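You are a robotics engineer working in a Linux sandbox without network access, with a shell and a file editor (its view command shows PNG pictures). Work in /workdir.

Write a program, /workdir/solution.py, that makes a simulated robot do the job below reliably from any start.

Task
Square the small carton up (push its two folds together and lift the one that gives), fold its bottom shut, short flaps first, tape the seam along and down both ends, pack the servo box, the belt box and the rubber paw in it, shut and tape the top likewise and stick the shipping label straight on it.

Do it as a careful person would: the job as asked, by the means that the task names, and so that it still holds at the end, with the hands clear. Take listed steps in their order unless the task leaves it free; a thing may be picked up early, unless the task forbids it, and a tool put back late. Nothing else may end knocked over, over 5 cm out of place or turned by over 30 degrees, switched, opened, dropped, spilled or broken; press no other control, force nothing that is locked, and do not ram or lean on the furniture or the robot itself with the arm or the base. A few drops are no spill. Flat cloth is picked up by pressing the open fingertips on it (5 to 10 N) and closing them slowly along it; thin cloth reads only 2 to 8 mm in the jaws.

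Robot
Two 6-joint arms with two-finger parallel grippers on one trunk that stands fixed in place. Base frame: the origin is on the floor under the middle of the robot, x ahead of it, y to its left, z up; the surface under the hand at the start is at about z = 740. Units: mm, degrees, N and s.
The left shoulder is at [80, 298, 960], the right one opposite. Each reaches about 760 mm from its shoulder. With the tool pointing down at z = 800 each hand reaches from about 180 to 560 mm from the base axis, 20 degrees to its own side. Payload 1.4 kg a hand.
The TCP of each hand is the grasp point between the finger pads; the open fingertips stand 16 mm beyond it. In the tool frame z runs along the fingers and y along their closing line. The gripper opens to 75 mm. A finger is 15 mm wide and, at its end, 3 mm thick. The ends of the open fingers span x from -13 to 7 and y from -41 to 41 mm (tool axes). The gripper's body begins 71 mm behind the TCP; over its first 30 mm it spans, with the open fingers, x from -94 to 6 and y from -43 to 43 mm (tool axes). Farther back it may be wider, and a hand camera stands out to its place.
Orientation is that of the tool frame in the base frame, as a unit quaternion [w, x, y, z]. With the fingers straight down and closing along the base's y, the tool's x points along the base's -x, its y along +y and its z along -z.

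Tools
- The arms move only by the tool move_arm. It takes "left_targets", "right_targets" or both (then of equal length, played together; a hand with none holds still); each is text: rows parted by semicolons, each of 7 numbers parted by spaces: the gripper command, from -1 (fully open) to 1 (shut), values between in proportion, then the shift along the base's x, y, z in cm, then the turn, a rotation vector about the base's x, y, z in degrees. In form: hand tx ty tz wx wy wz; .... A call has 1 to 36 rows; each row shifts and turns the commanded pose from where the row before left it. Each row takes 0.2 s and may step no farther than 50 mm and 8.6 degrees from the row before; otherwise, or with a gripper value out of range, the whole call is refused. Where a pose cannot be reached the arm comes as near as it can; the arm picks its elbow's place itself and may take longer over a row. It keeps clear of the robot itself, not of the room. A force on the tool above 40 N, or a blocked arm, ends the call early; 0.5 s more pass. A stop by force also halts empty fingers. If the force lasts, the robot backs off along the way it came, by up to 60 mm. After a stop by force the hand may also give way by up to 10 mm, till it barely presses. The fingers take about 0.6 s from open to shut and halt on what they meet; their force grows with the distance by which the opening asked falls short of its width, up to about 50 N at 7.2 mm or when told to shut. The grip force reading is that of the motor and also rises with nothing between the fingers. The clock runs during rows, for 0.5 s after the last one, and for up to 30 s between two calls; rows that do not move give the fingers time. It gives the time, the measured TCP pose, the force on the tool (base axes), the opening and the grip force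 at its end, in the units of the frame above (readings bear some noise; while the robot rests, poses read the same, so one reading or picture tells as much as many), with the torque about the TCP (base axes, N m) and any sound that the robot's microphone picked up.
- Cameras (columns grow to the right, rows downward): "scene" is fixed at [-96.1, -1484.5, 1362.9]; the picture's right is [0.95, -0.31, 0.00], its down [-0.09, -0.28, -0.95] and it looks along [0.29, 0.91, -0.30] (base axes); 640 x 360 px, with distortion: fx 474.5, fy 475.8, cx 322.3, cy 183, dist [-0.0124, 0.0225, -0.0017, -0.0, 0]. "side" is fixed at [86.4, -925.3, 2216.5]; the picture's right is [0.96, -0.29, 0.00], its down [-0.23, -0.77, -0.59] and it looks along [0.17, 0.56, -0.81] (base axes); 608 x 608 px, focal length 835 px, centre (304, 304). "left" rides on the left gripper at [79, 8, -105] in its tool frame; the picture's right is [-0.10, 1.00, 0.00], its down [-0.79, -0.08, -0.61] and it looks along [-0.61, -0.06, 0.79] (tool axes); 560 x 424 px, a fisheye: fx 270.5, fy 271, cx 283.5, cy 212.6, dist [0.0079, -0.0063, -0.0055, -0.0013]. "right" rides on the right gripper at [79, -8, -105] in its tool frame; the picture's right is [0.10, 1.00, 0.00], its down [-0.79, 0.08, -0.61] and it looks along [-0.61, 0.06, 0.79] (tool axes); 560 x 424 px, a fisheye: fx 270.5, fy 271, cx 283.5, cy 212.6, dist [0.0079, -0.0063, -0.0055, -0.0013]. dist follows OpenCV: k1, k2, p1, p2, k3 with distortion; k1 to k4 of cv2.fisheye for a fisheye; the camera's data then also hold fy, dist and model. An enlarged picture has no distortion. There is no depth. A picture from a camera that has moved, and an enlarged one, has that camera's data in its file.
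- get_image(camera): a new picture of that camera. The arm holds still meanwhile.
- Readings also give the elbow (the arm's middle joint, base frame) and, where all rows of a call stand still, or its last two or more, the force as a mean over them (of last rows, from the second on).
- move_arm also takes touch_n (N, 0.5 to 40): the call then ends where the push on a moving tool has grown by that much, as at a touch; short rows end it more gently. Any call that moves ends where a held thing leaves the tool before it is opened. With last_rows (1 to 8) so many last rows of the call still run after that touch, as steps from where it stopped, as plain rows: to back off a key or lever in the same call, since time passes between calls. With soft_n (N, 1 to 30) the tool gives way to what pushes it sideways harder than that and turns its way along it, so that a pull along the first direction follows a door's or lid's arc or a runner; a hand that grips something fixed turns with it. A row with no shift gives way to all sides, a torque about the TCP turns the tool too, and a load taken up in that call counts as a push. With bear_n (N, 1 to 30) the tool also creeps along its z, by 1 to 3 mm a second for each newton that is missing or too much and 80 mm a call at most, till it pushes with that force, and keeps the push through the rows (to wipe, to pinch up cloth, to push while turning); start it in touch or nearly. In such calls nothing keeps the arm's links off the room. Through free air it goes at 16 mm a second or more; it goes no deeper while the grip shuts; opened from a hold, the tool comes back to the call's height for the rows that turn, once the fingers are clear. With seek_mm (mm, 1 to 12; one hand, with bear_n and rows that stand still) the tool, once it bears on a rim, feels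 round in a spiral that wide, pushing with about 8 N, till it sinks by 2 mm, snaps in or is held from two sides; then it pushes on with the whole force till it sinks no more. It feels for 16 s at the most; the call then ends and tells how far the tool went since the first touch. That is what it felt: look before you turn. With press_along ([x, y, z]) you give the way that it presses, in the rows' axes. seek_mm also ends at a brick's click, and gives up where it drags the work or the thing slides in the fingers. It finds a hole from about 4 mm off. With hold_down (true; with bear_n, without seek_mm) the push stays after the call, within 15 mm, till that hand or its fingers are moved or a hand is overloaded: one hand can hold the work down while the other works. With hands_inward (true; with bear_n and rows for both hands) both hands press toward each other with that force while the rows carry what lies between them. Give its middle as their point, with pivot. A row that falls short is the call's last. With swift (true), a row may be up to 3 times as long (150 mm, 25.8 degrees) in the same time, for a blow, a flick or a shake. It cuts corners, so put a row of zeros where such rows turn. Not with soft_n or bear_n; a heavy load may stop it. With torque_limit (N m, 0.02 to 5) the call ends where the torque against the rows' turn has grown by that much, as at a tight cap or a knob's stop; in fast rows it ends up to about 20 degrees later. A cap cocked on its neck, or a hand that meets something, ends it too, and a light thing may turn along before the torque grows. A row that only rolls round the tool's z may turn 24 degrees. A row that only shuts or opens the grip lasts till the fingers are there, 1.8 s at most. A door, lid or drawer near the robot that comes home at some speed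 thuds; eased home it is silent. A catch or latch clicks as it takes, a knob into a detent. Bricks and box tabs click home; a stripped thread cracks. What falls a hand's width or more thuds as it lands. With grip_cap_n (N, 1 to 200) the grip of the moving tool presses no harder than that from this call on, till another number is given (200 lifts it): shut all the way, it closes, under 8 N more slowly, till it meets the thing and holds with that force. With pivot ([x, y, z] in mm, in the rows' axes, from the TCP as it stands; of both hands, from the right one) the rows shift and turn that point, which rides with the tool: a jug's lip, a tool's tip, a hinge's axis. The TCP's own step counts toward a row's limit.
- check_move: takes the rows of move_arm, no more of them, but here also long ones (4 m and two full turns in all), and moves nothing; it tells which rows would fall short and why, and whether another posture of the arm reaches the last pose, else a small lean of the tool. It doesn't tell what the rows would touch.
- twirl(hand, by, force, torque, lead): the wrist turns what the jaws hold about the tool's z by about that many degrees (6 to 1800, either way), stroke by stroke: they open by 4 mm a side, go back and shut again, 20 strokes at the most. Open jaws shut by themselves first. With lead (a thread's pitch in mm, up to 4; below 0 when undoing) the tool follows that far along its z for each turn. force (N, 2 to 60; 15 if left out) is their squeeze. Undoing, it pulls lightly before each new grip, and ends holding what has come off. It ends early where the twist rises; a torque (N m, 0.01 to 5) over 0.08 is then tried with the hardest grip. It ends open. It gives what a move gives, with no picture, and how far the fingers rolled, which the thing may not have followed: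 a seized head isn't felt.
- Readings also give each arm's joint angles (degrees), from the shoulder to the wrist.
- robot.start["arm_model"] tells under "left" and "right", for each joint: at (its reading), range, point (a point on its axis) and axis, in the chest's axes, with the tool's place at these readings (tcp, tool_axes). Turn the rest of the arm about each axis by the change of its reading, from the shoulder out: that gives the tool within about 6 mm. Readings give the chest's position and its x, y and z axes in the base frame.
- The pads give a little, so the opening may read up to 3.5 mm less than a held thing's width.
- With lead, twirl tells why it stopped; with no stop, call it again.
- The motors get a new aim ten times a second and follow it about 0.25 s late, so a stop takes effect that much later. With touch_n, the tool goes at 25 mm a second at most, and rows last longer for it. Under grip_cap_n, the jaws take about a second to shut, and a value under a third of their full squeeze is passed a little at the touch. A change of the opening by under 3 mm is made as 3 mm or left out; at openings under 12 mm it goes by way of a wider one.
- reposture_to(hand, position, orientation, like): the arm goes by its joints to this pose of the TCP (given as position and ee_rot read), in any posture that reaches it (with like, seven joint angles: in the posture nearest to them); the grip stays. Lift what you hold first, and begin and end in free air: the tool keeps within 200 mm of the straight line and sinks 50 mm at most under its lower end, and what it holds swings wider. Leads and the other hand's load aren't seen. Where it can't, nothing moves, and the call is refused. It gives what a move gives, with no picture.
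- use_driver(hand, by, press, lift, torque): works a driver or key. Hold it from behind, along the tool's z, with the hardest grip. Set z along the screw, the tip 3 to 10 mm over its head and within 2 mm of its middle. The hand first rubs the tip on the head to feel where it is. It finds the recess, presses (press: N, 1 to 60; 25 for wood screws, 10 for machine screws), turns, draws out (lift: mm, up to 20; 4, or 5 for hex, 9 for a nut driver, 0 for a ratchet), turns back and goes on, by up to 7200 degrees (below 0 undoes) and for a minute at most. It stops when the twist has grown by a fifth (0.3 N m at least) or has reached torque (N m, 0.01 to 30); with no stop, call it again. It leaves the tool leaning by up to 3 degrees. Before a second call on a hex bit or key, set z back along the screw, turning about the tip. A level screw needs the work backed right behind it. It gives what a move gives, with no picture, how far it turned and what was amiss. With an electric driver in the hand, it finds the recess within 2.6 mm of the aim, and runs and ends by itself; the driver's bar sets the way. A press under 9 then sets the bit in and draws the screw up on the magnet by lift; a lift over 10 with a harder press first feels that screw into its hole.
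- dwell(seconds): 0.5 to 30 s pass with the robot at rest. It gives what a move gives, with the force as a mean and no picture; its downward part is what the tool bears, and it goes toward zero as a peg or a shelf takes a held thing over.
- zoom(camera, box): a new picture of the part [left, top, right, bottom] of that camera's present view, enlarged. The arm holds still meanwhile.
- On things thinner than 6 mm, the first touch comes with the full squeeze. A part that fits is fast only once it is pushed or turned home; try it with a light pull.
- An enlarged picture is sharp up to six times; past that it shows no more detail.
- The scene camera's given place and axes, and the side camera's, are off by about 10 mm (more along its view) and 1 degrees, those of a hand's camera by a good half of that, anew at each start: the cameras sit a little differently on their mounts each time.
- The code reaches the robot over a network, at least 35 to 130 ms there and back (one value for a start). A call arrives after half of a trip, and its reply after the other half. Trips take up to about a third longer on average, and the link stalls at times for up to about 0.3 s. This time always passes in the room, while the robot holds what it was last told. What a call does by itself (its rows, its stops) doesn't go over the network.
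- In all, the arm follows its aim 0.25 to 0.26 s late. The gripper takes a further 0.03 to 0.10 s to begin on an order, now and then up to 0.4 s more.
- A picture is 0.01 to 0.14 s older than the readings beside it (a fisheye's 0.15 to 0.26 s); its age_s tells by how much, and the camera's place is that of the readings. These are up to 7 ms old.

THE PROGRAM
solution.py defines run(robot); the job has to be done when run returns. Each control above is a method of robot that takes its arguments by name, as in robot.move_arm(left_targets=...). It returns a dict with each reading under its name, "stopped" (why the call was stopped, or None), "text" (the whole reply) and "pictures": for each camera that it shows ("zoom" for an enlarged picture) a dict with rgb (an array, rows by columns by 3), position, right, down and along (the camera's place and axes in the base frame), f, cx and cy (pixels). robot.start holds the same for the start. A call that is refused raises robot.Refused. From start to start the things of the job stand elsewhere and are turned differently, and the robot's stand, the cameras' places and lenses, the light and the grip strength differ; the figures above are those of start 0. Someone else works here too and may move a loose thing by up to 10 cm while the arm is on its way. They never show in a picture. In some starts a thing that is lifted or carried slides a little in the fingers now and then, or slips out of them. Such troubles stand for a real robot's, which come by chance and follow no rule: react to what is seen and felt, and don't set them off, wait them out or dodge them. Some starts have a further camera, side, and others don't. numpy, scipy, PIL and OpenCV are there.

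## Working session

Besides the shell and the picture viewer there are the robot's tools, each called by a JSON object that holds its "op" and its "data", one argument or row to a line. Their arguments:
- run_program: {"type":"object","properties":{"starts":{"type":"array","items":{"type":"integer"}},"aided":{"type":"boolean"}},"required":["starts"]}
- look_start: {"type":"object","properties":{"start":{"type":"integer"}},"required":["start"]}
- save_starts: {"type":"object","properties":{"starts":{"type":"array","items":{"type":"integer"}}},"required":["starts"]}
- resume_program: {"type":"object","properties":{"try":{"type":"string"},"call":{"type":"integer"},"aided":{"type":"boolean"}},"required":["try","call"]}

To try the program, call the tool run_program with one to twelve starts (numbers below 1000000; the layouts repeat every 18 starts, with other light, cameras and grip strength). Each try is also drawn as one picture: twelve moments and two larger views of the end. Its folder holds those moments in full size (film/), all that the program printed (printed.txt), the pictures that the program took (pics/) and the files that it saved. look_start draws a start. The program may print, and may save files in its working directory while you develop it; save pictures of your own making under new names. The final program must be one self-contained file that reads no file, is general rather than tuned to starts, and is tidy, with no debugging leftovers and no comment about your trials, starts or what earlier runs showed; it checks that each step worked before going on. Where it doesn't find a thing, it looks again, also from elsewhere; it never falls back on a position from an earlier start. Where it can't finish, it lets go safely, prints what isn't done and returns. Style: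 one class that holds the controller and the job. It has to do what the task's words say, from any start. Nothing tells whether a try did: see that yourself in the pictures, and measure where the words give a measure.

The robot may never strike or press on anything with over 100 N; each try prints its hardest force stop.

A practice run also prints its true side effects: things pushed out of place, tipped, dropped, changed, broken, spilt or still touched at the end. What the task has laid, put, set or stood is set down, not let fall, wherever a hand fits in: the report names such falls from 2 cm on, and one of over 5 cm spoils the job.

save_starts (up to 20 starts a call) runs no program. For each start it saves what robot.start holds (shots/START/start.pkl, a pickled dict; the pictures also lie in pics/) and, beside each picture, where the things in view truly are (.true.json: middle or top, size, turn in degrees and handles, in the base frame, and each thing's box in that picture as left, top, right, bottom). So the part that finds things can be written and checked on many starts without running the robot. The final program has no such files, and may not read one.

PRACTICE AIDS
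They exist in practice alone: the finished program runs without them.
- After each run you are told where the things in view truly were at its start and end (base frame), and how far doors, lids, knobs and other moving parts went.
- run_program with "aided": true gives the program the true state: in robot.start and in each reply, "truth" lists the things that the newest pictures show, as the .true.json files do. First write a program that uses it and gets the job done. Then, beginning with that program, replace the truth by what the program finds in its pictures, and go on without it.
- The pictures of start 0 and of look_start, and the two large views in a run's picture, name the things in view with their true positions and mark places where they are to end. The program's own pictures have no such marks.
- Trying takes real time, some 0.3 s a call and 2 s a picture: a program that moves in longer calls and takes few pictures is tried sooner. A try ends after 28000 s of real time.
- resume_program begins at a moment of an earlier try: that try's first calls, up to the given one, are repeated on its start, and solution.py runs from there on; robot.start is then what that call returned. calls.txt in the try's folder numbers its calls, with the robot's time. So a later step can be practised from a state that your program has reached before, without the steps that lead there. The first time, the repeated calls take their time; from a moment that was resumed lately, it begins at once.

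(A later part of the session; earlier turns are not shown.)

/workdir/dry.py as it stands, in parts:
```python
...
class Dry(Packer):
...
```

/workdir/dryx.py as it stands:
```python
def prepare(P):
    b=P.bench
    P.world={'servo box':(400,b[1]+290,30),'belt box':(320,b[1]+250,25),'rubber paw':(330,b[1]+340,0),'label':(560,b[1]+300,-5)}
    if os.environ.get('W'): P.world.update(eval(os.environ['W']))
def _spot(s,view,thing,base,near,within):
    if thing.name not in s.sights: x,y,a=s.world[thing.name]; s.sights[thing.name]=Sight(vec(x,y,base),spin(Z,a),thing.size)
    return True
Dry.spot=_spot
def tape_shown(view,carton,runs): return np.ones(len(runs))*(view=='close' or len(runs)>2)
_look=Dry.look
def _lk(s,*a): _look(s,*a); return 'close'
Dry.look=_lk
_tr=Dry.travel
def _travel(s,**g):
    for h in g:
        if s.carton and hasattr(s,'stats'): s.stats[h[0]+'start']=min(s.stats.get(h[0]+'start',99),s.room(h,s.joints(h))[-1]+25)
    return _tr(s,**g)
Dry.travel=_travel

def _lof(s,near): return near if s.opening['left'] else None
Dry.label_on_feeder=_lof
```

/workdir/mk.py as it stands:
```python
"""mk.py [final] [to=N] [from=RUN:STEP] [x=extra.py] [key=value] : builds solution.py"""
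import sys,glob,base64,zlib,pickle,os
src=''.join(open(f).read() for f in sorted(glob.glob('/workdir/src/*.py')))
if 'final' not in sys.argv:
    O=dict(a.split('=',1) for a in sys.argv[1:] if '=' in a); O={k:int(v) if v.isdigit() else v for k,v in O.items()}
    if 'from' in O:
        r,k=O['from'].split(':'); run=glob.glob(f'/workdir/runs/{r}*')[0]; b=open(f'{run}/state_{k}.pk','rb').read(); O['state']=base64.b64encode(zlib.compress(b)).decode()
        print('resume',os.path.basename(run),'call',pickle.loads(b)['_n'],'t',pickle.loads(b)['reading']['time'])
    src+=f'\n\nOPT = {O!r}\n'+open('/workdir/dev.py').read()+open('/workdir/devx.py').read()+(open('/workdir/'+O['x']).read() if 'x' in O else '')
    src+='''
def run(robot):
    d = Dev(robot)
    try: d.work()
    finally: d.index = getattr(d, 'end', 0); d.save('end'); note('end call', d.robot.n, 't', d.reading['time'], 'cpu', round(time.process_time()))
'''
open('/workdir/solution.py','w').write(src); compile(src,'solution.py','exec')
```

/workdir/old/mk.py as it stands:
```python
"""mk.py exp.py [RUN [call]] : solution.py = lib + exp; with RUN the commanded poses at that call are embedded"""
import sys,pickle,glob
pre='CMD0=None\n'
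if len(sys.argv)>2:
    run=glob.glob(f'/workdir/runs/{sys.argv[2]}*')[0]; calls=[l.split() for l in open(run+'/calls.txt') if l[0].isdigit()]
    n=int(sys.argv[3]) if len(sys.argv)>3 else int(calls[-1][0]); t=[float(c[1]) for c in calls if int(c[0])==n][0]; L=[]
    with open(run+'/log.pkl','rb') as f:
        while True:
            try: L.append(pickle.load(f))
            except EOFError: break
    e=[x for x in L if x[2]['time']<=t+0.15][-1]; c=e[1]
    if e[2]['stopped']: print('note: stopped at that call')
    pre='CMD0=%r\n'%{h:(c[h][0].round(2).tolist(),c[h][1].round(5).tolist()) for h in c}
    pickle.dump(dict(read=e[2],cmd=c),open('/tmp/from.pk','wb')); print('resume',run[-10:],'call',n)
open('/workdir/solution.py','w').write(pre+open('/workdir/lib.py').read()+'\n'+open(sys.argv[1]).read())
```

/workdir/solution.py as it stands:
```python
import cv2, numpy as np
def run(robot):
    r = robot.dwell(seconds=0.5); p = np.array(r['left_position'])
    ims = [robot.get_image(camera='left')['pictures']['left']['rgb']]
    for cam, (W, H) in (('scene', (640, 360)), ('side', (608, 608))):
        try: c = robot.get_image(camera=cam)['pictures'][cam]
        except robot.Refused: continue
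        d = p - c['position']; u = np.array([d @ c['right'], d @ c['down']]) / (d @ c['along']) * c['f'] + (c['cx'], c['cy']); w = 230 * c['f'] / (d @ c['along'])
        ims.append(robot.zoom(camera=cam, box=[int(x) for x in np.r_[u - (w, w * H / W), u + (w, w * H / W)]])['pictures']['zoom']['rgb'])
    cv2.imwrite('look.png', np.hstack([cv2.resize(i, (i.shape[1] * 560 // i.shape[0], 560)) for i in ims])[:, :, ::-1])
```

```bash
cd /workdir && timeout 550 python3 dry.py 425 -70 2>&1 | tail -22 | cut -c1-200; python3 mk.py shots=0
```

```text
Traceback (most recent call last):
  File "/workdir/dry.py", line 77, in <module>
    else: go(setup(tuple(map(float,sys.argv[1:3])) or (415,-70)),len(sys.argv)<4,list(map(int,sys.argv[3:])))
          ~~^^^^^^^^^^^^^^^^^^^^^^^^^^^^^^^^^^^^^^^^^^^^^^^^^^^^^^^^^^^^^^^^^^^^^^^^^^^^^^^^^^^^^^^^^^^^^^^^^
  File "/workdir/dry.py", line 61, in go
    try: step()
         ~~~~^^
  File "src", line 1471, in park_gun
  File "src", line 1467, in move_gun
  File "/workdir/dry.py", line 47, in insist
    act(); (look or s.see_carton)()
           ~~~~~~~~~~~~~~~~~~~~~~^^
  File "src", line 1243, in see_gun
  File "src", line 1233, in search_gun
  File "src", line 1211, in gun_guesses
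  File "src", line 1024, in colours
AttributeError: 'str' object has no attribute 'clear'
```

```bash
cd /workdir && cat >> dryx.py <<'EOF'
Dry.search_gun=lambda s,v: True
EOF
timeout 550 python3 dry.py 425 -70 2>&1 | tail -22 | cut -c1-200
```

```text
1 lay the tape gun ready 7 calls 20 s 2 pics 
2 lay the flat carton out 8 calls 27 s 2 pics 
3 square the carton up 18 calls 46 s 3 pics 
4 stand it on its top 22 calls 51 s 4 pics rlean -4
5 turn the carton to shut its bottom 8 calls 21 s 2 pics rlean -4
6 fold the short flaps of the bottom 62 calls 131 s 6 pics rlean -14
7 fold the long flaps of the bottom 33 calls 66 s 4 pics 
8 tape the bottom 59 calls 128 s 6 pics 
9 tip the carton over 33 calls 66 s 4 pics rlean -6
10 stand it on its bottom 8 calls 22 s 2 pics 
11 turn it for packing 8 calls 17 s 2 pics 
12 pack the servo box, the belt box and the rubber paw 52 calls 128 s 16 pics llean -6
13 turn the carton to shut its top 8 calls 18 s 2 pics 
14 fold the short flaps of the top 61 calls 127 s 6 pics rlean -4
15 fold the long flaps of the top 32 calls 63 s 4 pics 
16 tape the top 59 calls 132 s 6 pics 
17 stick the label on 45 calls 114 s 6 pics arms 3
18 put the tape gun back 7 calls 23 s 2 pics 
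[425. -70.] 4:rlean -4 | 5:rlean -4 | 6:rlean -14 | 9:rlean -6 | 12:llean -6 | 14:rlean -4 | 17:arms 3
```

{"op": "run_program", "data": {
  "starts": [38,39,46,47,49,50,52,36,37,40,41,42],
  "aided": true
}}

```text
start 38: the program ran to its end; ended at 1767 s after 861 calls; force stops 0; side effects: none; picture: runs/080_start38/film.png
truly, at the start (base frame, mm): servo box middle [440.0, 171.0, 764.0], turned 150.0 degrees; small carton inside top [510.0, -51.0, 818.0], turned -179.0 degrees; belt box middle [352.0, 130.0, 761.0], turned 145.0 degrees; rubber paw middle [352.0, 226.0, 764.0], turned -33.0 degrees; shipping label middle [552.0, 205.0, 815.0], turned -90.0 degrees; small carton right bottom flap middle [324.0, -15.0, 744.0], turned to -0.0 degrees (shut 90.0, open 0.0); small carton right wall middle [326.0, -98.0, 744.0], turned to 2.0 degrees (shut 90.0, open 0.0); small carton back bottom flap middle [359.0, -10.0, 751.0], turned to 0.0 degrees (shut 90.0, open 0.0); small carton back wall middle [361.0, -97.0, 751.0], turned to 178.0 degrees (shut 90.0, open 0.0); small carton right top flap middle [328.0, -180.0, 744.0], turned to -0.0 degrees (shut 90.0, open 0.0); small carton back top flap middle [363.0, -183.0, 751.0], turned to 0.0 degrees (shut 90.0, open 0.0); order board middle [376.0, 167.0, 744.0], turned 147.0 degrees; small carton front bottom flap middle [509.0, -7.0, 742.0], turned to 0.0 degrees (shut 90.0, open 0.0); small carton left bottom flap middle [544.0, -10.0, 748.0], turned to 0.0 degrees (shut 90.0, open 0.0); small carton front top flap middle [513.0, -179.0, 742.0], turned to 0.0 degrees (shut 90.0, open 0.0); small carton left wall middle [546.0, -92.0, 748.0], turned to 2.0 degrees (shut 90.0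, open 0.0)
truly, at the end (base frame, mm): small carton middle [483.0, -71.0, 790.0], turned -50.0 degrees; servo box middle [420.0, -154.0, 762.0], turned -51.0 degrees; belt box middle [459.0, -106.0, 759.0], turned -51.0 degrees; rubber paw middle [379.0, -105.0, 764.0], turned 83.0 degrees; shipping label middle [403.0, -144.0, 841.0], turned -140.0 degrees; small carton back top flap middle [399.0, -149.0, 838.0], turned to 90.3 degrees (shut 90.0, open 0.0); small carton left top flap middle [380.0, -64.0, 828.0], turned to 99.0 degrees (shut 90.0, open 0.0); small carton front top flap middle [454.0, -95.0, 838.0], turned to 90.3 degrees (shut 90.0, open 0.0); small carton left wall middle [354.0, -36.0, 790.0], turned to 87.4 degrees (shut 90.0, open 0.0); small carton back wall middle [369.0, -174.0, 790.0], turned to 92.6 degrees (shut 90.0, open 0.0); small carton right top flap middle [472.0, -180.0, 829.0], turned to 97.7 degrees (shut 90.0, open 0.0); red tape gun middle [466.0, -454.0, 769.0], turned -1.0 degrees; small carton left bottom flap middle [380.0, -65.0, 745.0], turned to 89.7 degrees (shut 90.0, open 0.0); small carton back bottom flap middle [399.0, -149.0, 742.0], turned to 90.0 degrees (shut 90.0, open 0.0); small carton right wall middle [498.0, -208.0, 790.0], turned to 87.4 degrees (shut 90.0, open 0.0); small carton front bottom flap middle [454.0, -95.0, 742.0], turned to 90.0 degrees (shut 90.0, open 0.0)
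truly, parts that move: small carton right bottom flap turns from 90 (shut) to 0 (open) degrees: -0 at the start, -3.4 to 169.9 on the way, 89.7 at the end; small carton right wall turns from 90 (shut) to 0 (open) degrees: 2 at the start, 2 to 100.8 on the way, 87.4 at the end; small carton back bottom flap turns from 90 (shut) to 0 (open) degrees: 0 at the start, -14.7 to 90.6 on the way, 90 at the end; small carton back wall turns from 90 (shut) to 0 (open) degrees: 178 at the start, 45 to 178 on the way, 92.6 at the end; small carton right top flap turns from 90 (shut) to 0 (open) degrees: -0 at the start, -3.4 to 167.7 on the way, 97.7 at the end; small carton back top flap turns from 90 (shut) to 0 (open) degrees: 0 at the start, -20.2 to 90.6 on the way, 90.3 at the end; small carton front bottom flap turns from 90 (shut) to 0 (open) degrees: 0 at the start, -19.9 to 90.6 on the way, 90 at the end; small carton left bottom flap turns from 90 (shut) to 0 (open) degrees: 0 at the start, 0 to 169.9 on the way, 89.7 at the end
Trouble: the rubber paw is not in the jaws.
The carton is packed, taped and labelled.

start 39: the program ran to its end; ended at 1682 s after 812 calls; force stops 0; side effects: none; picture: runs/080_start39/film.png
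truly, at the start (base frame, mm): servo box middle [503.0, 239.0, 764.0], turned 174.0 degrees; small carton inside top [477.0, -15.0, 818.0], turned -100.0 degrees; belt box middle [438.0, 167.0, 761.0], turned 169.0 degrees; rubber paw middle [400.0, 254.0, 764.0], turned -9.0 degrees; shipping label middle [602.0, 255.0, 815.0], turned -90.0 degrees; small carton back bottom flap middle [407.0, -155.0, 751.0], turned to 0.0 degrees (shut 90.0, open 0.0); order board middle [445.0, 210.0, 744.0], turned 171.0 degrees; small carton front bottom flap middle [434.0, -7.0, 742.0], turned to 0.0 degrees (shut 90.0, open 0.0); small carton left bottom flap middle [444.0, 27.0, 748.0], turned to 0.0 degrees (shut 90.0, open 0.0); small carton right bottom flap middle [405.0, -190.0, 744.0], turned to -0.0 degrees (shut 90.0, open 0.0); small carton back wall middle [492.0, -170.0, 751.0], turned to 178.0 degrees (shut 90.0, open 0.0); small carton left wall middle [525.0, 12.0, 748.0], turned to 2.0 degrees (shut 90.0, open 0.0); small carton right wall middle [486.0, -205.0, 744.0], turned to 2.0 degrees (shut 90.0, open 0.0); label feeder middle [628.0, 255.0, 777.0], turned -90.0 degrees; small carton back top flap middle [577.0, -185.0, 751.0], turned to 0.0 degrees (shut 90.0, open 0.0); small carton front top flap middle [603.0, -38.0, 742.0], turned to 0.0 degrees (shut 90.0, open 0.0)
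truly, at the end (base frame, mm): small carton middle [488.0, -12.0, 790.0], turned -48.0 degrees; servo box middle [428.0, -108.0, 762.0], turned -45.0 degrees; small carton inside top [431.0, -63.0, 748.0], turned -48.0 degrees; belt box middle [458.0, -46.0, 760.0], turned -48.0 degrees; rubber paw middle [392.0, -62.0, 763.0], turned 176.0 degrees; shipping label middle [408.0, -83.0, 840.0], turned -137.0 degrees; small carton left top flap middle [384.0, -10.0, 828.0], turned to 99.1 degrees (shut 90.0, open 0.0); small carton front top flap middle [460.0, -38.0, 838.0], turned to 90.4 degrees (shut 90.0, open 0.0); small carton back top flap middle [407.0, -94.0, 838.0], turned to 90.3 degrees (shut 90.0, open 0.0); small carton left wall middle [358.0, 17.0, 790.0], turned to 87.4 degrees (shut 90.0, open 0.0); small carton right top flap middle [482.0, -122.0, 828.0], turned to 99.1 degrees (shut 90.0, open 0.0); small carton back wall middle [379.0, -120.0, 790.0], turned to 92.6 degrees (shut 90.0, open 0.0); red tape gun middle [510.0, -445.0, 769.0], turned 5.0 degrees; small carton left bottom flap middle [385.0, -10.0, 745.0], turned to 89.7 degrees (shut 90.0, open 0.0); small carton front bottom flap middle [460.0, -38.0, 742.0], turned to 90.0 degrees (shut 90.0, open 0.0); small carton back bottom flap middle [407.0, -94.0, 742.0], turned to 90.0 degrees (shut 90.0, open 0.0)
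truly, parts that move: small carton back bottom flap turns from 90 (shut) to 0 (open) degrees: 0 at the start, -12.4 to 90.5 on the way, 90 at the end; small carton front bottom flap turns from 90 (shut) to 0 (open) degrees: 0 at the start, -20.4 to 90.6 on the way, 90 at the end; small carton left bottom flap turns from 90 (shut) to 0 (open) degrees: 0 at the start, 0 to 169 on the way, 89.7 at the end; small carton right bottom flap turns from 90 (shut) to 0 (open) degrees: -0 at the start, -1.7 to 170.9 on the way, 89.7 at the end; small carton back wall turns from 90 (shut) to 0 (open) degrees: 178 at the start, 45 to 178 on the way, 92.6 at the end; small carton left wall turns from 90 (shut) to 0 (open) degrees: 2 at the start, 2 to 135 on the way, 87.4 at the end; small carton right wall turns from 90 (shut) to 0 (open) degrees: 2 at the start, 2 to 135 on the way, 87.4 at the end; small carton back top flap turns from 90 (shut) to 0 (open) degrees: 0 at the start, -19.9 to 90.6 on the way, 90.3 at the end
Trouble: a move ended early: the left hand has lost what it held.
The carton is packed, taped and labelled.

start 46: the program ran to its end; ended at 1734 s after 841 calls; force stops 0; side effects: none; picture: runs/080_start46/film.png
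truly, at the start (base frame, mm): small carton middle [418.0, -88.0, 742.0], turned -108.0 degrees; servo box middle [379.0, 203.0, 764.0], turned -173.0 degrees; small carton inside top [378.0, -74.0, 818.0], turned -108.0 degrees; belt box middle [332.0, 118.0, 761.0], turned -178.0 degrees; rubber paw middle [275.0, 194.0, 764.0], turned 4.0 degrees; shipping label middle [532.0, 200.0, 815.0], turned -113.0 degrees; small carton left bottom flap middle [351.0, -28.0, 748.0], turned to 0.0 degrees (shut 90.0, open 0.0); small carton front bottom flap middle [337.0, -60.0, 742.0], turned to 0.0 degrees (shut 90.0, open 0.0); small carton back bottom flap middle [289.0, -203.0, 751.0], turned to 0.0 degrees (shut 90.0, open 0.0); small carton left wall middle [430.0, -55.0, 748.0], turned to 2.0 degrees (shut 90.0, open 0.0); small carton right bottom flap middle [282.0, -237.0, 744.0], turned to -0.0 degrees (shut 90.0, open 0.0); small carton back wall middle [371.0, -230.0, 751.0], turned to 178.0 degrees (shut 90.0, open 0.0); order board middle [329.0, 162.0, 744.0], turned -176.0 degrees; small carton right wall middle [360.0, -263.0, 744.0], turned to 2.0 degrees (shut 90.0, open 0.0); small carton left top flap middle [508.0, -81.0, 748.0], turned to 0.0 degrees (shut 90.0, open 0.0); small carton front top flap middle [500.0, -115.0, 742.0], turned to 0.0 degrees (shut 90.0, open 0.0)
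truly, at the end (base frame, mm): small carton middle [478.0, -38.0, 790.0], turned -51.0 degrees; servo box middle [412.0, -122.0, 762.0], turned -50.0 degrees; small carton inside top [419.0, -86.0, 748.0], turned -51.0 degrees; belt box middle [449.0, -65.0, 760.0], turned -49.0 degrees; rubber paw middle [381.0, -80.0, 763.0], turned -117.0 degrees; shipping label middle [400.0, -111.0, 840.0], turned -141.0 degrees; small carton left top flap middle [375.0, -30.0, 828.0], turned to 99.4 degrees (shut 90.0, open 0.0); small carton front top flap middle [448.0, -62.0, 838.0], turned to 90.4 degrees (shut 90.0, open 0.0); small carton back top flap middle [393.0, -116.0, 838.0], turned to 90.3 degrees (shut 90.0, open 0.0); small carton left wall middle [350.0, -2.0, 790.0], turned to 87.5 degrees (shut 90.0, open 0.0); small carton right top flap middle [466.0, -147.0, 830.0], turned to 95.8 degrees (shut 90.0, open 0.0); red tape gun middle [434.0, -455.0, 769.0], turned 15.0 degrees; small carton back wall middle [363.0, -140.0, 790.0], turned to 92.5 degrees (shut 90.0, open 0.0); small carton left bottom flap middle [375.0, -31.0, 745.0], turned to 89.7 degrees (shut 90.0, open 0.0); small carton front bottom flap middle [448.0, -62.0, 742.0], turned to 90.0 degrees (shut 90.0, open 0.0); small carton back bottom flap middle [393.0, -116.0, 742.0], turned to 90.0 degrees (shut 90.0, open 0.0)
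truly, parts that move: small carton left bottom flap turns from 90 (shut) to 0 (open) degrees: 0 at the start, 0 to 169.7 on the way, 89.7 at the end; small carton front bottom flap turns from 90 (shut) to 0 (open) degrees: 0 at the start, -19.6 to 90.6 on the way, 90 at the end; small carton back bottom flap turns from 90 (shut) to 0 (open) degrees: 0 at the start, -12 to 90.5 on the way, 90 at the end; small carton left wall turns from 90 (shut) to 0 (open) degrees: 2 at the start, 2 to 135 on the way, 87.5 at the end; small carton right bottom flap turns from 90 (shut) to 0 (open) degrees: -0 at the start, -2 to 168.5 on the way, 89.7 at the end; small carton back wall turns from 90 (shut) to 0 (open) degrees: 178 at the start, 45 to 178 on the way, 92.5 at the end; small carton right wall turns from 90 (shut) to 0 (open) degrees: 2 at the start, 2 to 135.1 on the way, 87.5 at the end; small carton left top flap turns from 90 (shut) to 0 (open) degrees: 0 at the start, -1.5 to 170.4 on the way, 99.4 at the end
The carton is packed, taped and labelled.

start 47: the program ran to its end; ended at 1168 s after 550 calls; force stops 0; side effects: none; picture: runs/080_start47/film.png
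truly, at the start (base frame, mm): small carton middle [446.0, -114.0, 742.0], turned -115.0 degrees; servo box middle [414.0, 139.0, 764.0], turned 98.0 degrees; small carton inside top [408.0, -96.0, 818.0], turned -115.0 degrees; belt box middle [328.0, 183.0, 761.0], turned 93.0 degrees; rubber paw middle [403.0, 242.0, 764.0], turned -85.0 degrees; shipping label middle [560.0, 187.0, 815.0], turned -85.0 degrees; order board middle [372.0, 187.0, 744.0], turned 95.0 degrees; small carton front bottom flap middle [368.0, -77.0, 742.0], turned to 0.0 degrees (shut 90.0, open 0.0); small carton left bottom flap middle [387.0, -47.0, 748.0], turned to 0.0 degrees (shut 90.0, open 0.0); small carton back bottom flap middle [304.0, -213.0, 751.0], turned to 0.0 degrees (shut 90.0, open 0.0); small carton left wall middle [461.0, -82.0, 748.0], turned to 2.0 degrees (shut 90.0, open 0.0); small carton right bottom flap middle [292.0, -246.0, 744.0], turned to -0.0 degrees (shut 90.0, open 0.0); small carton back wall middle [382.0, -250.0, 751.0], turned to 178.0 degrees (shut 90.0, open 0.0); small carton right wall middle [367.0, -282.0, 744.0], turned to 2.0 degrees (shut 90.0, open 0.0); small carton left top flap middle [536.0, -118.0, 748.0], turned to 0.0 degrees (shut 90.0, open 0.0); small carton front top flap middle [524.0, -151.0, 742.0], turned to 0.0 degrees (shut 90.0, open 0.0)
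truly, at the end (base frame, mm): small carton middle [464.0, -119.0, 790.0], turned -133.0 degrees; servo box middle [395.0, -65.0, 760.0], turned 46.0 degrees; small carton inside top [408.0, -67.0, 748.0], turned -133.0 degrees; belt box middle [430.0, -96.0, 760.0], turned 49.0 degrees; rubber paw middle [430.0, 28.0, 764.0], turned -51.0 degrees; shipping label middle [560.0, 187.0, 815.0], turned -85.0 degrees; red tape gun middle [460.0, -429.0, 769.0], turned 60.0 degrees; small carton right top flap middle [329.0, -150.0, 872.0], turned to 0.1 degrees (shut 90.0, open 0.0); order board middle [372.0, 187.0, 744.0], turned 95.0 degrees; small carton right wall middle [329.0, -150.0, 790.0], turned to 87.5 degrees (shut 90.0, open 0.0); small carton front top flap middle [464.0, -120.0, 876.0], turned to -1.4 degrees (shut 90.0, open 0.0); small carton back top flap middle [348.0, -19.0, 876.0], turned to 1.0 degrees (shut 90.0, open 0.0); small carton left top flap middle [483.0, 12.0, 872.0], turned to 0.0 degrees (shut 90.0, open 0.0); small carton right bottom flap middle [354.0, -121.0, 746.0], turned to 90.0 degrees (shut 90.0, open 0.0); label feeder middle [586.0, 190.0, 777.0], turned -85.0 degrees; small carton back wall middle [348.0, -18.0, 790.0], turned to 92.5 degrees (shut 90.0, open 0.0)
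truly, parts that move: small carton front bottom flap turns from 90 (shut) to 0 (open) degrees: 0 at the start, -20.7 to 90.6 on the way, 90.3 at the end; small carton left bottom flap turns from 90 (shut) to 0 (open) degrees: 0 at the start, 0 to 169.6 on the way, 90 at the end; small carton back bottom flap turns from 90 (shut) to 0 (open) degrees: 0 at the start, -14 to 90.5 on the way, 90 at the end; small carton left wall turns from 90 (shut) to 0 (open) degrees: 2 at the start, 2 to 135 on the way, 87.5 at the end; small carton right bottom flap turns from 90 (shut) to 0 (open) degrees: -0 at the start, -2.4 to 169.9 on the way, 90 at the end; small carton back wall turns from 90 (shut) to 0 (open) degrees: 178 at the start, 45 to 178 on the way, 92.5 at the end; small carton right wall turns from 90 (shut) to 0 (open) degrees: 2 at the start, 2 to 135 on the way, 87.5 at the end; small carton left top flap turns from 90 (shut) to 0 (open) degrees: 0 at the start, 0 to 0 on the way, 0 at the end
Trouble: a move ended early: the right hand has lost what it held.
Trouble: the rubber paw is not to be seen.
Trouble: the rubber paw is not to be seen.
Not done: pack the servo box, the belt box and the rubber paw; turn the carton to shut its top; fold the short flaps of the top; fold the long flaps of the top; tape the top; stick the label on; put the tape gun back.

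start 49: the program ran to its end; ended at 1707 s after 801 calls; force stops 0; side effects: none; picture: runs/080_start49/film.png
truly, at the start (base frame, mm): small carton middle [450.0, -66.0, 742.0], turned -80.0 degrees; servo box middle [404.0, 185.0, 764.0], turned 78.0 degrees; small carton inside top [408.0, -73.0, 818.0], turned -80.0 degrees; belt box middle [338.0, 256.0, 761.0], turned 73.0 degrees; rubber paw middle [429.0, 286.0, 764.0], turned -105.0 degrees; shipping label middle [559.0, 215.0, 815.0], turned -64.0 degrees; order board middle [381.0, 245.0, 744.0], turned 75.0 degrees; small carton left bottom flap middle [363.0, -46.0, 748.0], turned to 0.0 degrees (shut 90.0, open 0.0); small carton front bottom flap middle [365.0, -81.0, 742.0], turned to 0.0 degrees (shut 90.0, open 0.0); small carton left wall middle [444.0, -31.0, 748.0], turned to 2.0 degrees (shut 90.0, open 0.0); small carton back bottom flap middle [391.0, -229.0, 751.0], turned to 0.0 degrees (shut 90.0, open 0.0); label feeder middle [582.0, 226.0, 777.0], turned -64.0 degrees; small carton right bottom flap middle [401.0, -262.0, 744.0], turned to -0.0 degrees (shut 90.0, open 0.0); small carton back wall middle [476.0, -214.0, 751.0], turned to 178.0 degrees (shut 90.0, open 0.0); small carton left top flap middle [525.0, -17.0, 748.0], turned to 0.0 degrees (shut 90.0, open 0.0); small carton front top flap middle [535.0, -51.0, 742.0], turned to 0.0 degrees (shut 90.0, open 0.0)
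truly, at the end (base frame, mm): small carton middle [485.0, 10.0, 790.0], turned -45.0 degrees; servo box middle [426.0, -82.0, 762.0], turned 136.0 degrees; small carton inside top [430.0, -44.0, 748.0], turned -45.0 degrees; belt box middle [456.0, -24.0, 760.0], turned 136.0 degrees; rubber paw middle [381.0, -41.0, 764.0], turned 43.0 degrees; shipping label middle [406.0, -69.0, 840.0], turned -134.0 degrees; small carton back top flap middle [408.0, -76.0, 838.0], turned to 90.3 degrees (shut 90.0, open 0.0); small carton front top flap middle [458.0, -17.0, 838.0], turned to 90.4 degrees (shut 90.0, open 0.0); small carton left top flap middle [382.0, 7.0, 828.0], turned to 98.7 degrees (shut 90.0, open 0.0); small carton right top flap middle [484.0, -100.0, 831.0], turned to 95.0 degrees (shut 90.0, open 0.0); small carton left wall middle [354.0, 33.0, 790.0], turned to 87.5 degrees (shut 90.0, open 0.0); small carton back wall middle [380.0, -103.0, 790.0], turned to 92.5 degrees (shut 90.0, open 0.0); red tape gun middle [457.0, -441.0, 769.0], turned 14.0 degrees; small carton left bottom flap middle [382.0, 7.0, 745.0], turned to 89.7 degrees (shut 90.0, open 0.0); small carton right wall middle [511.0, -126.0, 790.0], turned to 87.5 degrees (shut 90.0, open 0.0); small carton back bottom flap middle [408.0, -76.0, 742.0], turned to 90.0 degrees (shut 90.0, open 0.0)
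truly, parts that move: small carton left bottom flap turns from 90 (shut) to 0 (open) degrees: 0 at the start, 0 to 170.3 on the way, 89.7 at the end; small carton front bottom flap turns from 90 (shut) to 0 (open) degrees: 0 at the start, -20.5 to 90.6 on the way, 90 at the end; small carton left wall turns from 90 (shut) to 0 (open) degrees: 2 at the start, 2 to 135 on the way, 87.5 at the end; small carton back bottom flap turns from 90 (shut) to 0 (open) degrees: 0 at the start, -13.5 to 90.5 on the way, 90 at the end; small carton right bottom flap turns from 90 (shut) to 0 (open) degrees: -0 at the start, -1 to 169.9 on the way, 89.7 at the end; small carton back wall turns from 90 (shut) to 0 (open) degrees: 178 at the start, 45 to 178 on the way, 92.5 at the end; small carton left top flap turns from 90 (shut) to 0 (open) degrees: 0 at the start, 0 to 168 on the way, 98.7 at the end; small carton front top flap turns from 90 (shut) to 0 (open) degrees: 0 at the start, -15.3 to 90.5 on the way, 90.4 at the end
The carton is packed, taped and labelled.

start 50: the program ran to its end; ended at 1674 s after 788 calls; force stops 0; side effects: none; picture: runs/080_start50/film.png
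truly, at the start (base frame, mm): small carton middle [509.0, -70.0, 742.0], turned -68.0 degrees; servo box middle [378.0, 270.0, 764.0], turned -83.0 degrees; small carton inside top [470.0, -86.0, 818.0], turned -68.0 degrees; belt box middle [464.0, 225.0, 761.0], turned -88.0 degrees; rubber paw middle [388.0, 167.0, 764.0], turned 94.0 degrees; shipping label middle [567.0, 206.0, 815.0], turned -92.0 degrees; small carton left bottom flap middle [419.0, -69.0, 748.0], turned to 0.0 degrees (shut 90.0, open 0.0); order board middle [420.0, 221.0, 744.0], turned -86.0 degrees; small carton front bottom flap middle [429.0, -102.0, 742.0], turned to 0.0 degrees (shut 90.0, open 0.0); small carton left wall middle [495.0, -37.0, 748.0], turned to 2.0 degrees (shut 90.0, open 0.0); small carton back bottom flap middle [485.0, -241.0, 751.0], turned to 0.0 degrees (shut 90.0, open 0.0); label feeder middle [593.0, 205.0, 777.0], turned -92.0 degrees; small carton right bottom flap middle [502.0, -272.0, 744.0], turned to -0.0 degrees (shut 90.0, open 0.0); small carton left top flap middle [571.0, -6.0, 748.0], turned to 0.0 degrees (shut 90.0, open 0.0); small carton back wall middle [565.0, -208.0, 751.0], turned to 178.0 degrees (shut 90.0, open 0.0); small carton front top flap middle [588.0, -37.0, 742.0], turned to 0.0 degrees (shut 90.0, open 0.0)
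truly, at the end (base frame, mm): servo box middle [431.0, -101.0, 762.0], turned -48.0 degrees; small carton inside top [439.0, -66.0, 748.0], turned -48.0 degrees; belt box middle [474.0, -51.0, 759.0], turned 126.0 degrees; rubber paw middle [394.0, -60.0, 764.0], turned -51.0 degrees; shipping label middle [419.0, -89.0, 840.0], turned -137.0 degrees; small carton left top flap middle [392.0, -13.0, 828.0], turned to 98.9 degrees (shut 90.0, open 0.0); small carton front top flap middle [467.0, -40.0, 838.0], turned to 89.9 degrees (shut 90.0, open 0.0); small carton back top flap middle [414.0, -97.0, 838.0], turned to 90.3 degrees (shut 90.0, open 0.0); small carton left wall middle [365.0, 14.0, 790.0], turned to 87.4 degrees (shut 90.0, open 0.0); small carton right top flap middle [490.0, -124.0, 829.0], turned to 97.8 degrees (shut 90.0, open 0.0); small carton back wall middle [386.0, -123.0, 790.0], turned to 92.6 degrees (shut 90.0, open 0.0); small carton left bottom flap middle [392.0, -13.0, 745.0], turned to 89.7 degrees (shut 90.0, open 0.0); red tape gun middle [518.0, -418.0, 769.0], turned -8.0 degrees; small carton front bottom flap middle [467.0, -40.0, 742.0], turned to 90.0 degrees (shut 90.0, open 0.0); small carton back bottom flap middle [414.0, -97.0, 742.0], turned to 90.0 degrees (shut 90.0, open 0.0); small carton right wall middle [516.0, -151.0, 790.0], turned to 87.4 degrees (shut 90.0, open 0.0)
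truly, parts that move: small carton left bottom flap turns from 90 (shut) to 0 (open) degrees: 0 at the start, 0 to 169.2 on the way, 89.7 at the end; small carton front bottom flap turns from 90 (shut) to 0 (open) degrees: 0 at the start, -20.5 to 90.6 on the way, 90 at the end; small carton left wall turns from 90 (shut) to 0 (open) degrees: 2 at the start, 2 to 135 on the way, 87.4 at the end; small carton back bottom flap turns from 90 (shut) to 0 (open) degrees: 0 at the start, -13.7 to 90.2 on the way, 90 at the end; small carton right bottom flap turns from 90 (shut) to 0 (open) degrees: -0 at the start, -2.5 to 171.1 on the way, 89.7 at the end; small carton left top flap turns from 90 (shut) to 0 (open) degrees: 0 at the start, -1.2 to 168.7 on the way, 98.9 at the end; small carton back wall turns from 90 (shut) to 0 (open) degrees: 178 at the start, 45 to 178 on the way, 92.6 at the end; small carton front top flap turns from 90 (shut) to 0 (open) degrees: 0 at the start, -14.8 to 90 on the way, 89.9 at the end
The carton is packed, taped and labelled.

start 52: the program ran to its end; ended at 1791 s after 871 calls; force stops 0; side effects: none; picture: runs/080_start52/film.png
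truly, at the start (base frame, mm): small carton middle [433.0, 27.0, 742.0], turned -89.0 degrees; servo box middle [294.0, 316.0, 764.0], turned 7.0 degrees; small carton inside top [391.0, 26.0, 818.0], turned -89.0 degrees; belt box middle [340.0, 402.0, 761.0], turned 2.0 degrees; rubber paw middle [397.0, 326.0, 764.0], turned -176.0 degrees; shipping label middle [507.0, 309.0, 815.0], turned -87.0 degrees; order board middle [343.0, 358.0, 744.0], turned 4.0 degrees; small carton front bottom flap middle [347.0, 25.0, 742.0], turned to 0.0 degrees (shut 90.0, open 0.0); small carton left bottom flap middle [350.0, 60.0, 748.0], turned to 0.0 degrees (shut 90.0, open 0.0); small carton back bottom flap middle [350.0, -125.0, 751.0], turned to 0.0 degrees (shut 90.0, open 0.0); small carton left wall middle [432.0, 62.0, 748.0], turned to 2.0 degrees (shut 90.0, open 0.0); small carton right bottom flap middle [355.0, -160.0, 744.0], turned to -0.0 degrees (shut 90.0, open 0.0); small carton back wall middle [437.0, -123.0, 751.0], turned to 178.0 degrees (shut 90.0, open 0.0); label feeder middle [533.0, 310.0, 777.0], turned -87.0 degrees; small carton right wall middle [438.0, -158.0, 744.0], turned to 2.0 degrees (shut 90.0, open 0.0); small carton left top flap middle [514.0, 64.0, 748.0], turned to 0.0 degrees (shut 90.0, open 0.0)
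truly, at the end (base frame, mm): small carton middle [471.0, -21.0, 790.0], turned -48.0 degrees; servo box middle [413.0, -105.0, 762.0], turned 135.0 degrees; small carton inside top [414.0, -72.0, 748.0], turned -48.0 degrees; belt box middle [446.0, -47.0, 760.0], turned 130.0 degrees; rubber paw middle [376.0, -69.0, 763.0], turned -35.0 degrees; shipping label middle [401.0, -100.0, 840.0], turned -138.0 degrees; small carton left top flap middle [368.0, -18.0, 828.0], turned to 99.1 degrees (shut 90.0, open 0.0); small carton front top flap middle [443.0, -46.0, 838.0], turned to 90.5 degrees (shut 90.0, open 0.0); small carton back top flap middle [389.0, -102.0, 838.0], turned to 90.3 degrees (shut 90.0, open 0.0); small carton left wall middle [342.0, 9.0, 790.0], turned to 87.4 degrees (shut 90.0, open 0.0); small carton right top flap middle [464.0, -130.0, 829.0], turned to 97.8 degrees (shut 90.0, open 0.0); small carton back wall middle [361.0, -128.0, 790.0], turned to 92.6 degrees (shut 90.0, open 0.0); small carton left bottom flap middle [368.0, -18.0, 745.0], turned to 89.7 degrees (shut 90.0, open 0.0); red tape gun middle [411.0, -386.0, 769.0], turned 3.0 degrees; small carton front bottom flap middle [443.0, -46.0, 742.0], turned to 90.0 degrees (shut 90.0, open 0.0); small carton back bottom flap middle [389.0, -102.0, 742.0], turned to 90.0 degrees (shut 90.0, open 0.0)
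truly, parts that move: small carton front bottom flap turns from 90 (shut) to 0 (open) degrees: 0 at the start, -21 to 90.6 on the way, 90 at the end; small carton left bottom flap turns from 90 (shut) to 0 (open) degrees: 0 at the start, 0 to 169.8 on the way, 89.7 at the end; small carton back bottom flap turns from 90 (shut) to 0 (open) degrees: 0 at the start, -14.6 to 90.6 on the way, 90 at the end; small carton left wall turns from 90 (shut) to 0 (open) degrees: 2 at the start, 2 to 135 on the way, 87.4 at the end; small carton right bottom flap turns from 90 (shut) to 0 (open) degrees: -0 at the start, -2.9 to 169.5 on the way, 89.7 at the end; small carton back wall turns from 90 (shut) to 0 (open) degrees: 178 at the start, 45 to 178 on the way, 92.6 at the end; small carton right wall turns from 90 (shut) to 0 (open) degrees: 2 at the start, 2 to 135 on the way, 87.4 at the end; small carton left top flap turns from 90 (shut) to 0 (open) degrees: 0 at the start, 0 to 170 on the way, 99.1 at the end
The carton is packed, taped and labelled.

start 36: the program ran to its end; ended at 1653 s after 812 calls; force stops 0; side effects: none; picture: runs/080_start36/film.png
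truly, at the start (base frame, mm): small carton middle [419.0, -71.0, 742.0], turned -84.0 degrees; servo box middle [389.0, 236.0, 764.0], turned 114.0 degrees; small carton inside top [377.0, -75.0, 818.0], turned -84.0 degrees; belt box middle [294.0, 255.0, 761.0], turned 109.0 degrees; rubber paw middle [350.0, 333.0, 764.0], turned -69.0 degrees; shipping label middle [541.0, 209.0, 815.0], turned -98.0 degrees; small carton left bottom flap middle [334.0, -45.0, 748.0], turned to 0.0 degrees (shut 90.0, open 0.0); order board middle [335.0, 271.0, 744.0], turned 111.0 degrees; small carton front bottom flap middle [333.0, -80.0, 742.0], turned to 0.0 degrees (shut 90.0, open 0.0); small carton left wall middle [416.0, -36.0, 748.0], turned to 2.0 degrees (shut 90.0, open 0.0); small carton back bottom flap middle [348.0, -229.0, 751.0], turned to 0.0 degrees (shut 90.0, open 0.0); label feeder middle [567.0, 205.0, 777.0], turned -98.0 degrees; small carton right bottom flap middle [356.0, -264.0, 744.0], turned to -0.0 degrees (shut 90.0, open 0.0); small carton back wall middle [434.0, -221.0, 751.0], turned to 178.0 degrees (shut 90.0, open 0.0); small carton left top flap middle [498.0, -28.0, 748.0], turned to 0.0 degrees (shut 90.0, open 0.0); small carton front top flap middle [505.0, -63.0, 742.0], turned to 0.0 degrees (shut 90.0, open 0.0)
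truly, at the end (base frame, mm): small carton middle [468.0, -13.0, 790.0], turned -48.0 degrees; small carton inside top [411.0, -65.0, 748.0], turned -48.0 degrees; belt box middle [440.0, -46.0, 760.0], turned -49.0 degrees; shipping label middle [394.0, -86.0, 840.0], turned -138.0 degrees; small carton left top flap middle [365.0, -12.0, 829.0], turned to 98.4 degrees (shut 90.0, open 0.0); small carton front top flap middle [440.0, -39.0, 838.0], turned to 90.4 degrees (shut 90.0, open 0.0); small carton back top flap middle [387.0, -96.0, 838.0], turned to 90.3 degrees (shut 90.0, open 0.0); small carton left wall middle [338.0, 15.0, 790.0], turned to 87.5 degrees (shut 90.0, open 0.0); small carton right top flap middle [462.0, -123.0, 830.0], turned to 95.5 degrees (shut 90.0, open 0.0); small carton back wall middle [359.0, -121.0, 790.0], turned to 92.5 degrees (shut 90.0, open 0.0); red tape gun middle [401.0, -504.0, 769.0], turned 7.0 degrees; small carton left bottom flap middle [365.0, -12.0, 745.0], turned to 89.7 degrees (shut 90.0, open 0.0); small carton front bottom flap middle [440.0, -39.0, 742.0], turned to 90.0 degrees (shut 90.0, open 0.0); small carton back bottom flap middle [387.0, -96.0, 742.0], turned to 90.0 degrees (shut 90.0, open 0.0); small carton right wall middle [489.0, -150.0, 790.0], turned to 87.5 degrees (shut 90.0, open 0.0); small carton right bottom flap middle [462.0, -123.0, 745.0], turned to 89.7 degrees (shut 90.0, open 0.0)
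truly, parts that move: small carton left bottom flap turns from 90 (shut) to 0 (open) degrees: 0 at the start, 0 to 169.5 on the way, 89.7 at the end; small carton front bottom flap turns from 90 (shut) to 0 (open) degrees: 0 at the start, -18.9 to 90.5 on the way, 90 at the end; small carton left wall turns from 90 (shut) to 0 (open) degrees: 2 at the start, 2 to 135 on the way, 87.5 at the end; small carton back bottom flap turns from 90 (shut) to 0 (open) degrees: 0 at the start, -12.9 to 90.5 on the way, 90 at the end; small carton right bottom flap turns from 90 (shut) to 0 (open) degrees: -0 at the start, -1.2 to 166.3 on the way, 89.7 at the end; small carton back wall turns from 90 (shut) to 0 (open) degrees: 178 at the start, 45 to 178 on the way, 92.5 at the end; small carton left top flap turns from 90 (shut) to 0 (open) degrees: 0 at the start, 0 to 168.9 on the way, 98.4 at the end; small carton front top flap turns from 90 (shut) to 0 (open) degrees: 0 at the start, -15.9 to 90.5 on the way, 90.4 at the end
Trouble: a move ended early: the left hand has lost what it held.
The carton is packed, taped and labelled.

start 37: the program ran to its end; ended at 1817 s after 864 calls; force stops 0; side effects: none; picture: runs/080_start37/film.png
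truly, at the start (base frame, mm): small carton middle [496.0, -90.0, 742.0], turned -97.0 degrees; servo box middle [398.0, 124.0, 764.0], turned 80.0 degrees; small carton inside top [454.0, -85.0, 818.0], turned -97.0 degrees; belt box middle [330.0, 193.0, 761.0], turned 75.0 degrees; rubber paw middle [419.0, 226.0, 764.0], turned -103.0 degrees; shipping label middle [556.0, 227.0, 815.0], turned -91.0 degrees; small carton front bottom flap middle [410.0, -80.0, 742.0], turned to 0.0 degrees (shut 90.0, open 0.0); small carton left bottom flap middle [418.0, -45.0, 748.0], turned to 0.0 degrees (shut 90.0, open 0.0); small carton back bottom flap middle [391.0, -228.0, 751.0], turned to 0.0 degrees (shut 90.0, open 0.0); small carton right bottom flap middle [391.0, -264.0, 744.0], turned to -0.0 degrees (shut 90.0, open 0.0); shop rag middle [83.0, 772.0, 961.0], its own corners [[194.0, 658.0, 961.0], [199.0, 876.0, 961.0], [-21.0, 882.0, 961.0], [-26.0, 664.0, 961.0]], 100% lying open; small carton left wall middle [500.0, -56.0, 748.0], turned to 2.0 degrees (shut 90.0, open 0.0); small carton back wall middle [477.0, -239.0, 751.0], turned to 178.0 degrees (shut 90.0, open 0.0); small carton right wall middle [472.0, -274.0, 744.0], turned to 2.0 degrees (shut 90.0, open 0.0); small carton left top flap middle [582.0, -66.0, 748.0], turned to 0.0 degrees (shut 90.0, open 0.0); small carton front top flap middle [581.0, -101.0, 742.0], turned to 0.0 degrees (shut 90.0, open 0.0)
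truly, at the end (base frame, mm): small carton middle [495.0, -51.0, 790.0], turned -51.0 degrees; servo box middle [427.0, -133.0, 762.0], turned 130.0 degrees; small carton inside top [436.0, -100.0, 748.0], turned -51.0 degrees; belt box middle [470.0, -81.0, 760.0], turned 126.0 degrees; shipping label middle [416.0, -119.0, 841.0], turned -141.0 degrees; small carton left top flap middle [392.0, -44.0, 828.0], turned to 98.8 degrees (shut 90.0, open 0.0); small carton front top flap middle [466.0, -75.0, 838.0], turned to 90.4 degrees (shut 90.0, open 0.0); small carton back top flap middle [410.0, -129.0, 838.0], turned to 90.3 degrees (shut 90.0, open 0.0); small carton left wall middle [367.0, -16.0, 790.0], turned to 87.5 degrees (shut 90.0, open 0.0); small carton right top flap middle [483.0, -160.0, 829.0], turned to 97.1 degrees (shut 90.0, open 0.0); small carton back wall middle [380.0, -153.0, 790.0], turned to 92.5 degrees (shut 90.0, open 0.0); red tape gun middle [480.0, -437.0, 769.0], turned 6.0 degrees; small carton left bottom flap middle [392.0, -44.0, 745.0], turned to 89.7 degrees (shut 90.0, open 0.0); small carton front bottom flap middle [466.0, -75.0, 742.0], turned to 90.0 degrees (shut 90.0, open 0.0); small carton back bottom flap middle [410.0, -129.0, 742.0], turned to 90.0 degrees (shut 90.0, open 0.0); small carton right wall middle [509.0, -189.0, 790.0], turned to 87.5 degrees (shut 90.0, open 0.0)
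truly, parts that move: small carton front bottom flap turns from 90 (shut) to 0 (open) degrees: 0 at the start, -19.8 to 90.5 on the way, 90 at the end; small carton left bottom flap turns from 90 (shut) to 0 (open) degrees: 0 at the start, 0 to 167.7 on the way, 89.7 at the end; small carton back bottom flap turns from 90 (shut) to 0 (open) degrees: 0 at the start, -14.5 to 90.5 on the way, 90 at the end; small carton right bottom flap turns from 90 (shut) to 0 (open) degrees: -0 at the start, -3 to 169.8 on the way, 89.7 at the end; small carton left wall turns from 90 (shut) to 0 (open) degrees: 2 at the start, 2 to 135 on the way, 87.5 at the end; small carton back wall turns from 90 (shut) to 0 (open) degrees: 178 at the start, 45 to 178 on the way, 92.5 at the end; small carton right wall turns from 90 (shut) to 0 (open) degrees: 2 at the start, 2 to 135 on the way, 87.5 at the end; small carton left top flap turns from 90 (shut) to 0 (open) degrees: 0 at the start, -0.5 to 168.6 on the way, 98.8 at the end
The carton is packed, taped and labelled.

start 40: the program ran to its end; ended at 1771 s after 855 calls; force stops 0; side effects: none; picture: runs/080_start40/film.png
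truly, at the start (base frame, mm): small carton middle [509.0, 44.0, 742.0], turned -93.0 degrees; servo box middle [435.0, 254.0, 764.0], turned 94.0 degrees; small carton inside top [467.0, 46.0, 818.0], turned -93.0 degrees; belt box middle [352.0, 305.0, 761.0], turned 89.0 degrees; rubber paw middle [431.0, 358.0, 764.0], turned -89.0 degrees; shipping label middle [585.0, 303.0, 815.0], turned -91.0 degrees; order board middle [396.0, 305.0, 744.0], turned 91.0 degrees; small carton back bottom flap middle [416.0, -102.0, 751.0], turned to 0.0 degrees (shut 90.0, open 0.0); small carton front bottom flap middle [423.0, 48.0, 742.0], turned to 0.0 degrees (shut 90.0, open 0.0); small carton right bottom flap middle [418.0, -137.0, 744.0], turned to -0.0 degrees (shut 90.0, open 0.0); small carton left bottom flap middle [429.0, 83.0, 748.0], turned to 0.0 degrees (shut 90.0, open 0.0); small carton back wall middle [502.0, -106.0, 751.0], turned to 178.0 degrees (shut 90.0, open 0.0); small carton right wall middle [500.0, -141.0, 744.0], turned to 2.0 degrees (shut 90.0, open 0.0); small carton left wall middle [511.0, 79.0, 748.0], turned to 2.0 degrees (shut 90.0, open 0.0); label feeder middle [611.0, 303.0, 777.0], turned -91.0 degrees; small carton back top flap middle [588.0, -110.0, 751.0], turned to 0.0 degrees (shut 90.0, open 0.0)
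truly, at the end (base frame, mm): small carton middle [482.0, 10.0, 790.0], turned -46.0 degrees; servo box middle [421.0, -81.0, 762.0], turned -45.0 degrees; small carton inside top [427.0, -44.0, 748.0], turned -46.0 degrees; belt box middle [455.0, -24.0, 760.0], turned -49.0 degrees; rubber paw middle [383.0, -38.0, 764.0], turned 25.0 degrees; shipping label middle [409.0, -68.0, 840.0], turned -135.0 degrees; small carton front top flap middle [454.0, -17.0, 838.0], turned to 90.3 degrees (shut 90.0, open 0.0); small carton back top flap middle [404.0, -76.0, 838.0], turned to 90.3 degrees (shut 90.0, open 0.0); small carton left top flap middle [378.0, 8.0, 828.0], turned to 98.7 degrees (shut 90.0, open 0.0); small carton right top flap middle [479.0, -100.0, 830.0], turned to 96.4 degrees (shut 90.0, open 0.0); small carton left wall middle [351.0, 34.0, 790.0], turned to 87.4 degrees (shut 90.0, open 0.0); small carton back wall middle [376.0, -102.0, 790.0], turned to 92.6 degrees (shut 90.0, open 0.0); red tape gun middle [539.0, -360.0, 769.0], turned 10.0 degrees; small carton right wall middle [507.0, -126.0, 790.0], turned to 87.4 degrees (shut 90.0, open 0.0); small carton left bottom flap middle [378.0, 7.0, 745.0], turned to 89.7 degrees (shut 90.0, open 0.0); small carton front bottom flap middle [454.0, -17.0, 742.0], turned to 90.0 degrees (shut 90.0, open 0.0)
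truly, parts that move: small carton back bottom flap turns from 90 (shut) to 0 (open) degrees: 0 at the start, -15 to 90.5 on the way, 90 at the end; small carton front bottom flap turns from 90 (shut) to 0 (open) degrees: 0 at the start, -21.3 to 90.6 on the way, 90 at the end; small carton right bottom flap turns from 90 (shut) to 0 (open) degrees: -0 at the start, -1.8 to 168.5 on the way, 89.7 at the end; small carton left bottom flap turns from 90 (shut) to 0 (open) degrees: 0 at the start, 0 to 169.4 on the way, 89.7 at the end; small carton back wall turns from 90 (shut) to 0 (open) degrees: 178 at the start, 45 to 178 on the way, 92.6 at the end; small carton right wall turns from 90 (shut) to 0 (open) degrees: 2 at the start, 2 to 135 on the way, 87.4 at the end; small carton left wall turns from 90 (shut) to 0 (open) degrees: 2 at the start, 2 to 135 on the way, 87.4 at the end; small carton back top flap turns from 90 (shut) to 0 (open) degrees: 0 at the start, -18.1 to 90.5 on the way, 90.3 at the end
The carton is packed, taped and labelled.

start 41: the program ran to its end; ended at 1652 s after 782 calls; force stops 0; side effects: none; picture: runs/080_start41/film.png
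truly, at the start (base frame, mm): small carton middle [440.0, -31.0, 742.0], turned -99.0 degrees; servo box middle [340.0, 317.0, 764.0], turned -87.0 degrees; small carton inside top [399.0, -24.0, 818.0], turned -99.0 degrees; belt box middle [422.0, 265.0, 761.0], turned -92.0 degrees; rubber paw middle [342.0, 213.0, 764.0], turned 90.0 degrees; shipping label middle [536.0, 204.0, 815.0], turned -105.0 degrees; small carton front bottom flap middle [355.0, -17.0, 742.0], turned to 0.0 degrees (shut 90.0, open 0.0); small carton left bottom flap middle [365.0, 17.0, 748.0], turned to 0.0 degrees (shut 90.0, open 0.0); small carton back bottom flap middle [330.0, -165.0, 751.0], turned to 0.0 degrees (shut 90.0, open 0.0); order board middle [378.0, 265.0, 744.0], turned -90.0 degrees; small carton left wall middle [446.0, 4.0, 748.0], turned to 2.0 degrees (shut 90.0, open 0.0); small carton back wall middle [416.0, -179.0, 751.0], turned to 178.0 degrees (shut 90.0, open 0.0); small carton left top flap middle [527.0, -10.0, 748.0], turned to 0.0 degrees (shut 90.0, open 0.0); small carton front top flap middle [525.0, -45.0, 742.0], turned to 0.0 degrees (shut 90.0, open 0.0); small carton back top flap middle [501.0, -193.0, 751.0], turned to 0.0 degrees (shut 90.0, open 0.0); label feeder middle [561.0, 198.0, 777.0], turned -105.0 degrees
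truly, at the end (base frame, mm): small carton middle [490.0, -2.0, 790.0], turned -48.0 degrees; servo box middle [420.0, -87.0, 761.0], turned -46.0 degrees; belt box middle [459.0, -30.0, 760.0], turned -50.0 degrees; rubber paw middle [391.0, -41.0, 764.0], turned -45.0 degrees; shipping label middle [416.0, -76.0, 841.0], turned -137.0 degrees; small carton left top flap middle [386.0, 0.0, 828.0], turned to 99.2 degrees (shut 90.0, open 0.0); small carton front top flap middle [462.0, -28.0, 838.0], turned to 90.4 degrees (shut 90.0, open 0.0); small carton back top flap middle [409.0, -84.0, 838.0], turned to 90.2 degrees (shut 90.0, open 0.0); small carton left wall middle [360.0, 27.0, 790.0], turned to 87.4 degrees (shut 90.0, open 0.0); small carton right top flap middle [484.0, -112.0, 828.0], turned to 98.9 degrees (shut 90.0, open 0.0); small carton back wall middle [380.0, -110.0, 790.0], turned to 92.6 degrees (shut 90.0, open 0.0); red tape gun middle [458.0, -419.0, 769.0], turned -11.0 degrees; small carton left bottom flap middle [387.0, 0.0, 745.0], turned to 89.7 degrees (shut 90.0, open 0.0); small carton front bottom flap middle [462.0, -28.0, 742.0], turned to 90.0 degrees (shut 90.0, open 0.0); small carton back bottom flap middle [409.0, -84.0, 742.0], turned to 90.0 degrees (shut 90.0, open 0.0); small carton right wall middle [510.0, -139.0, 790.0], turned to 87.4 degrees (shut 90.0, open 0.0)
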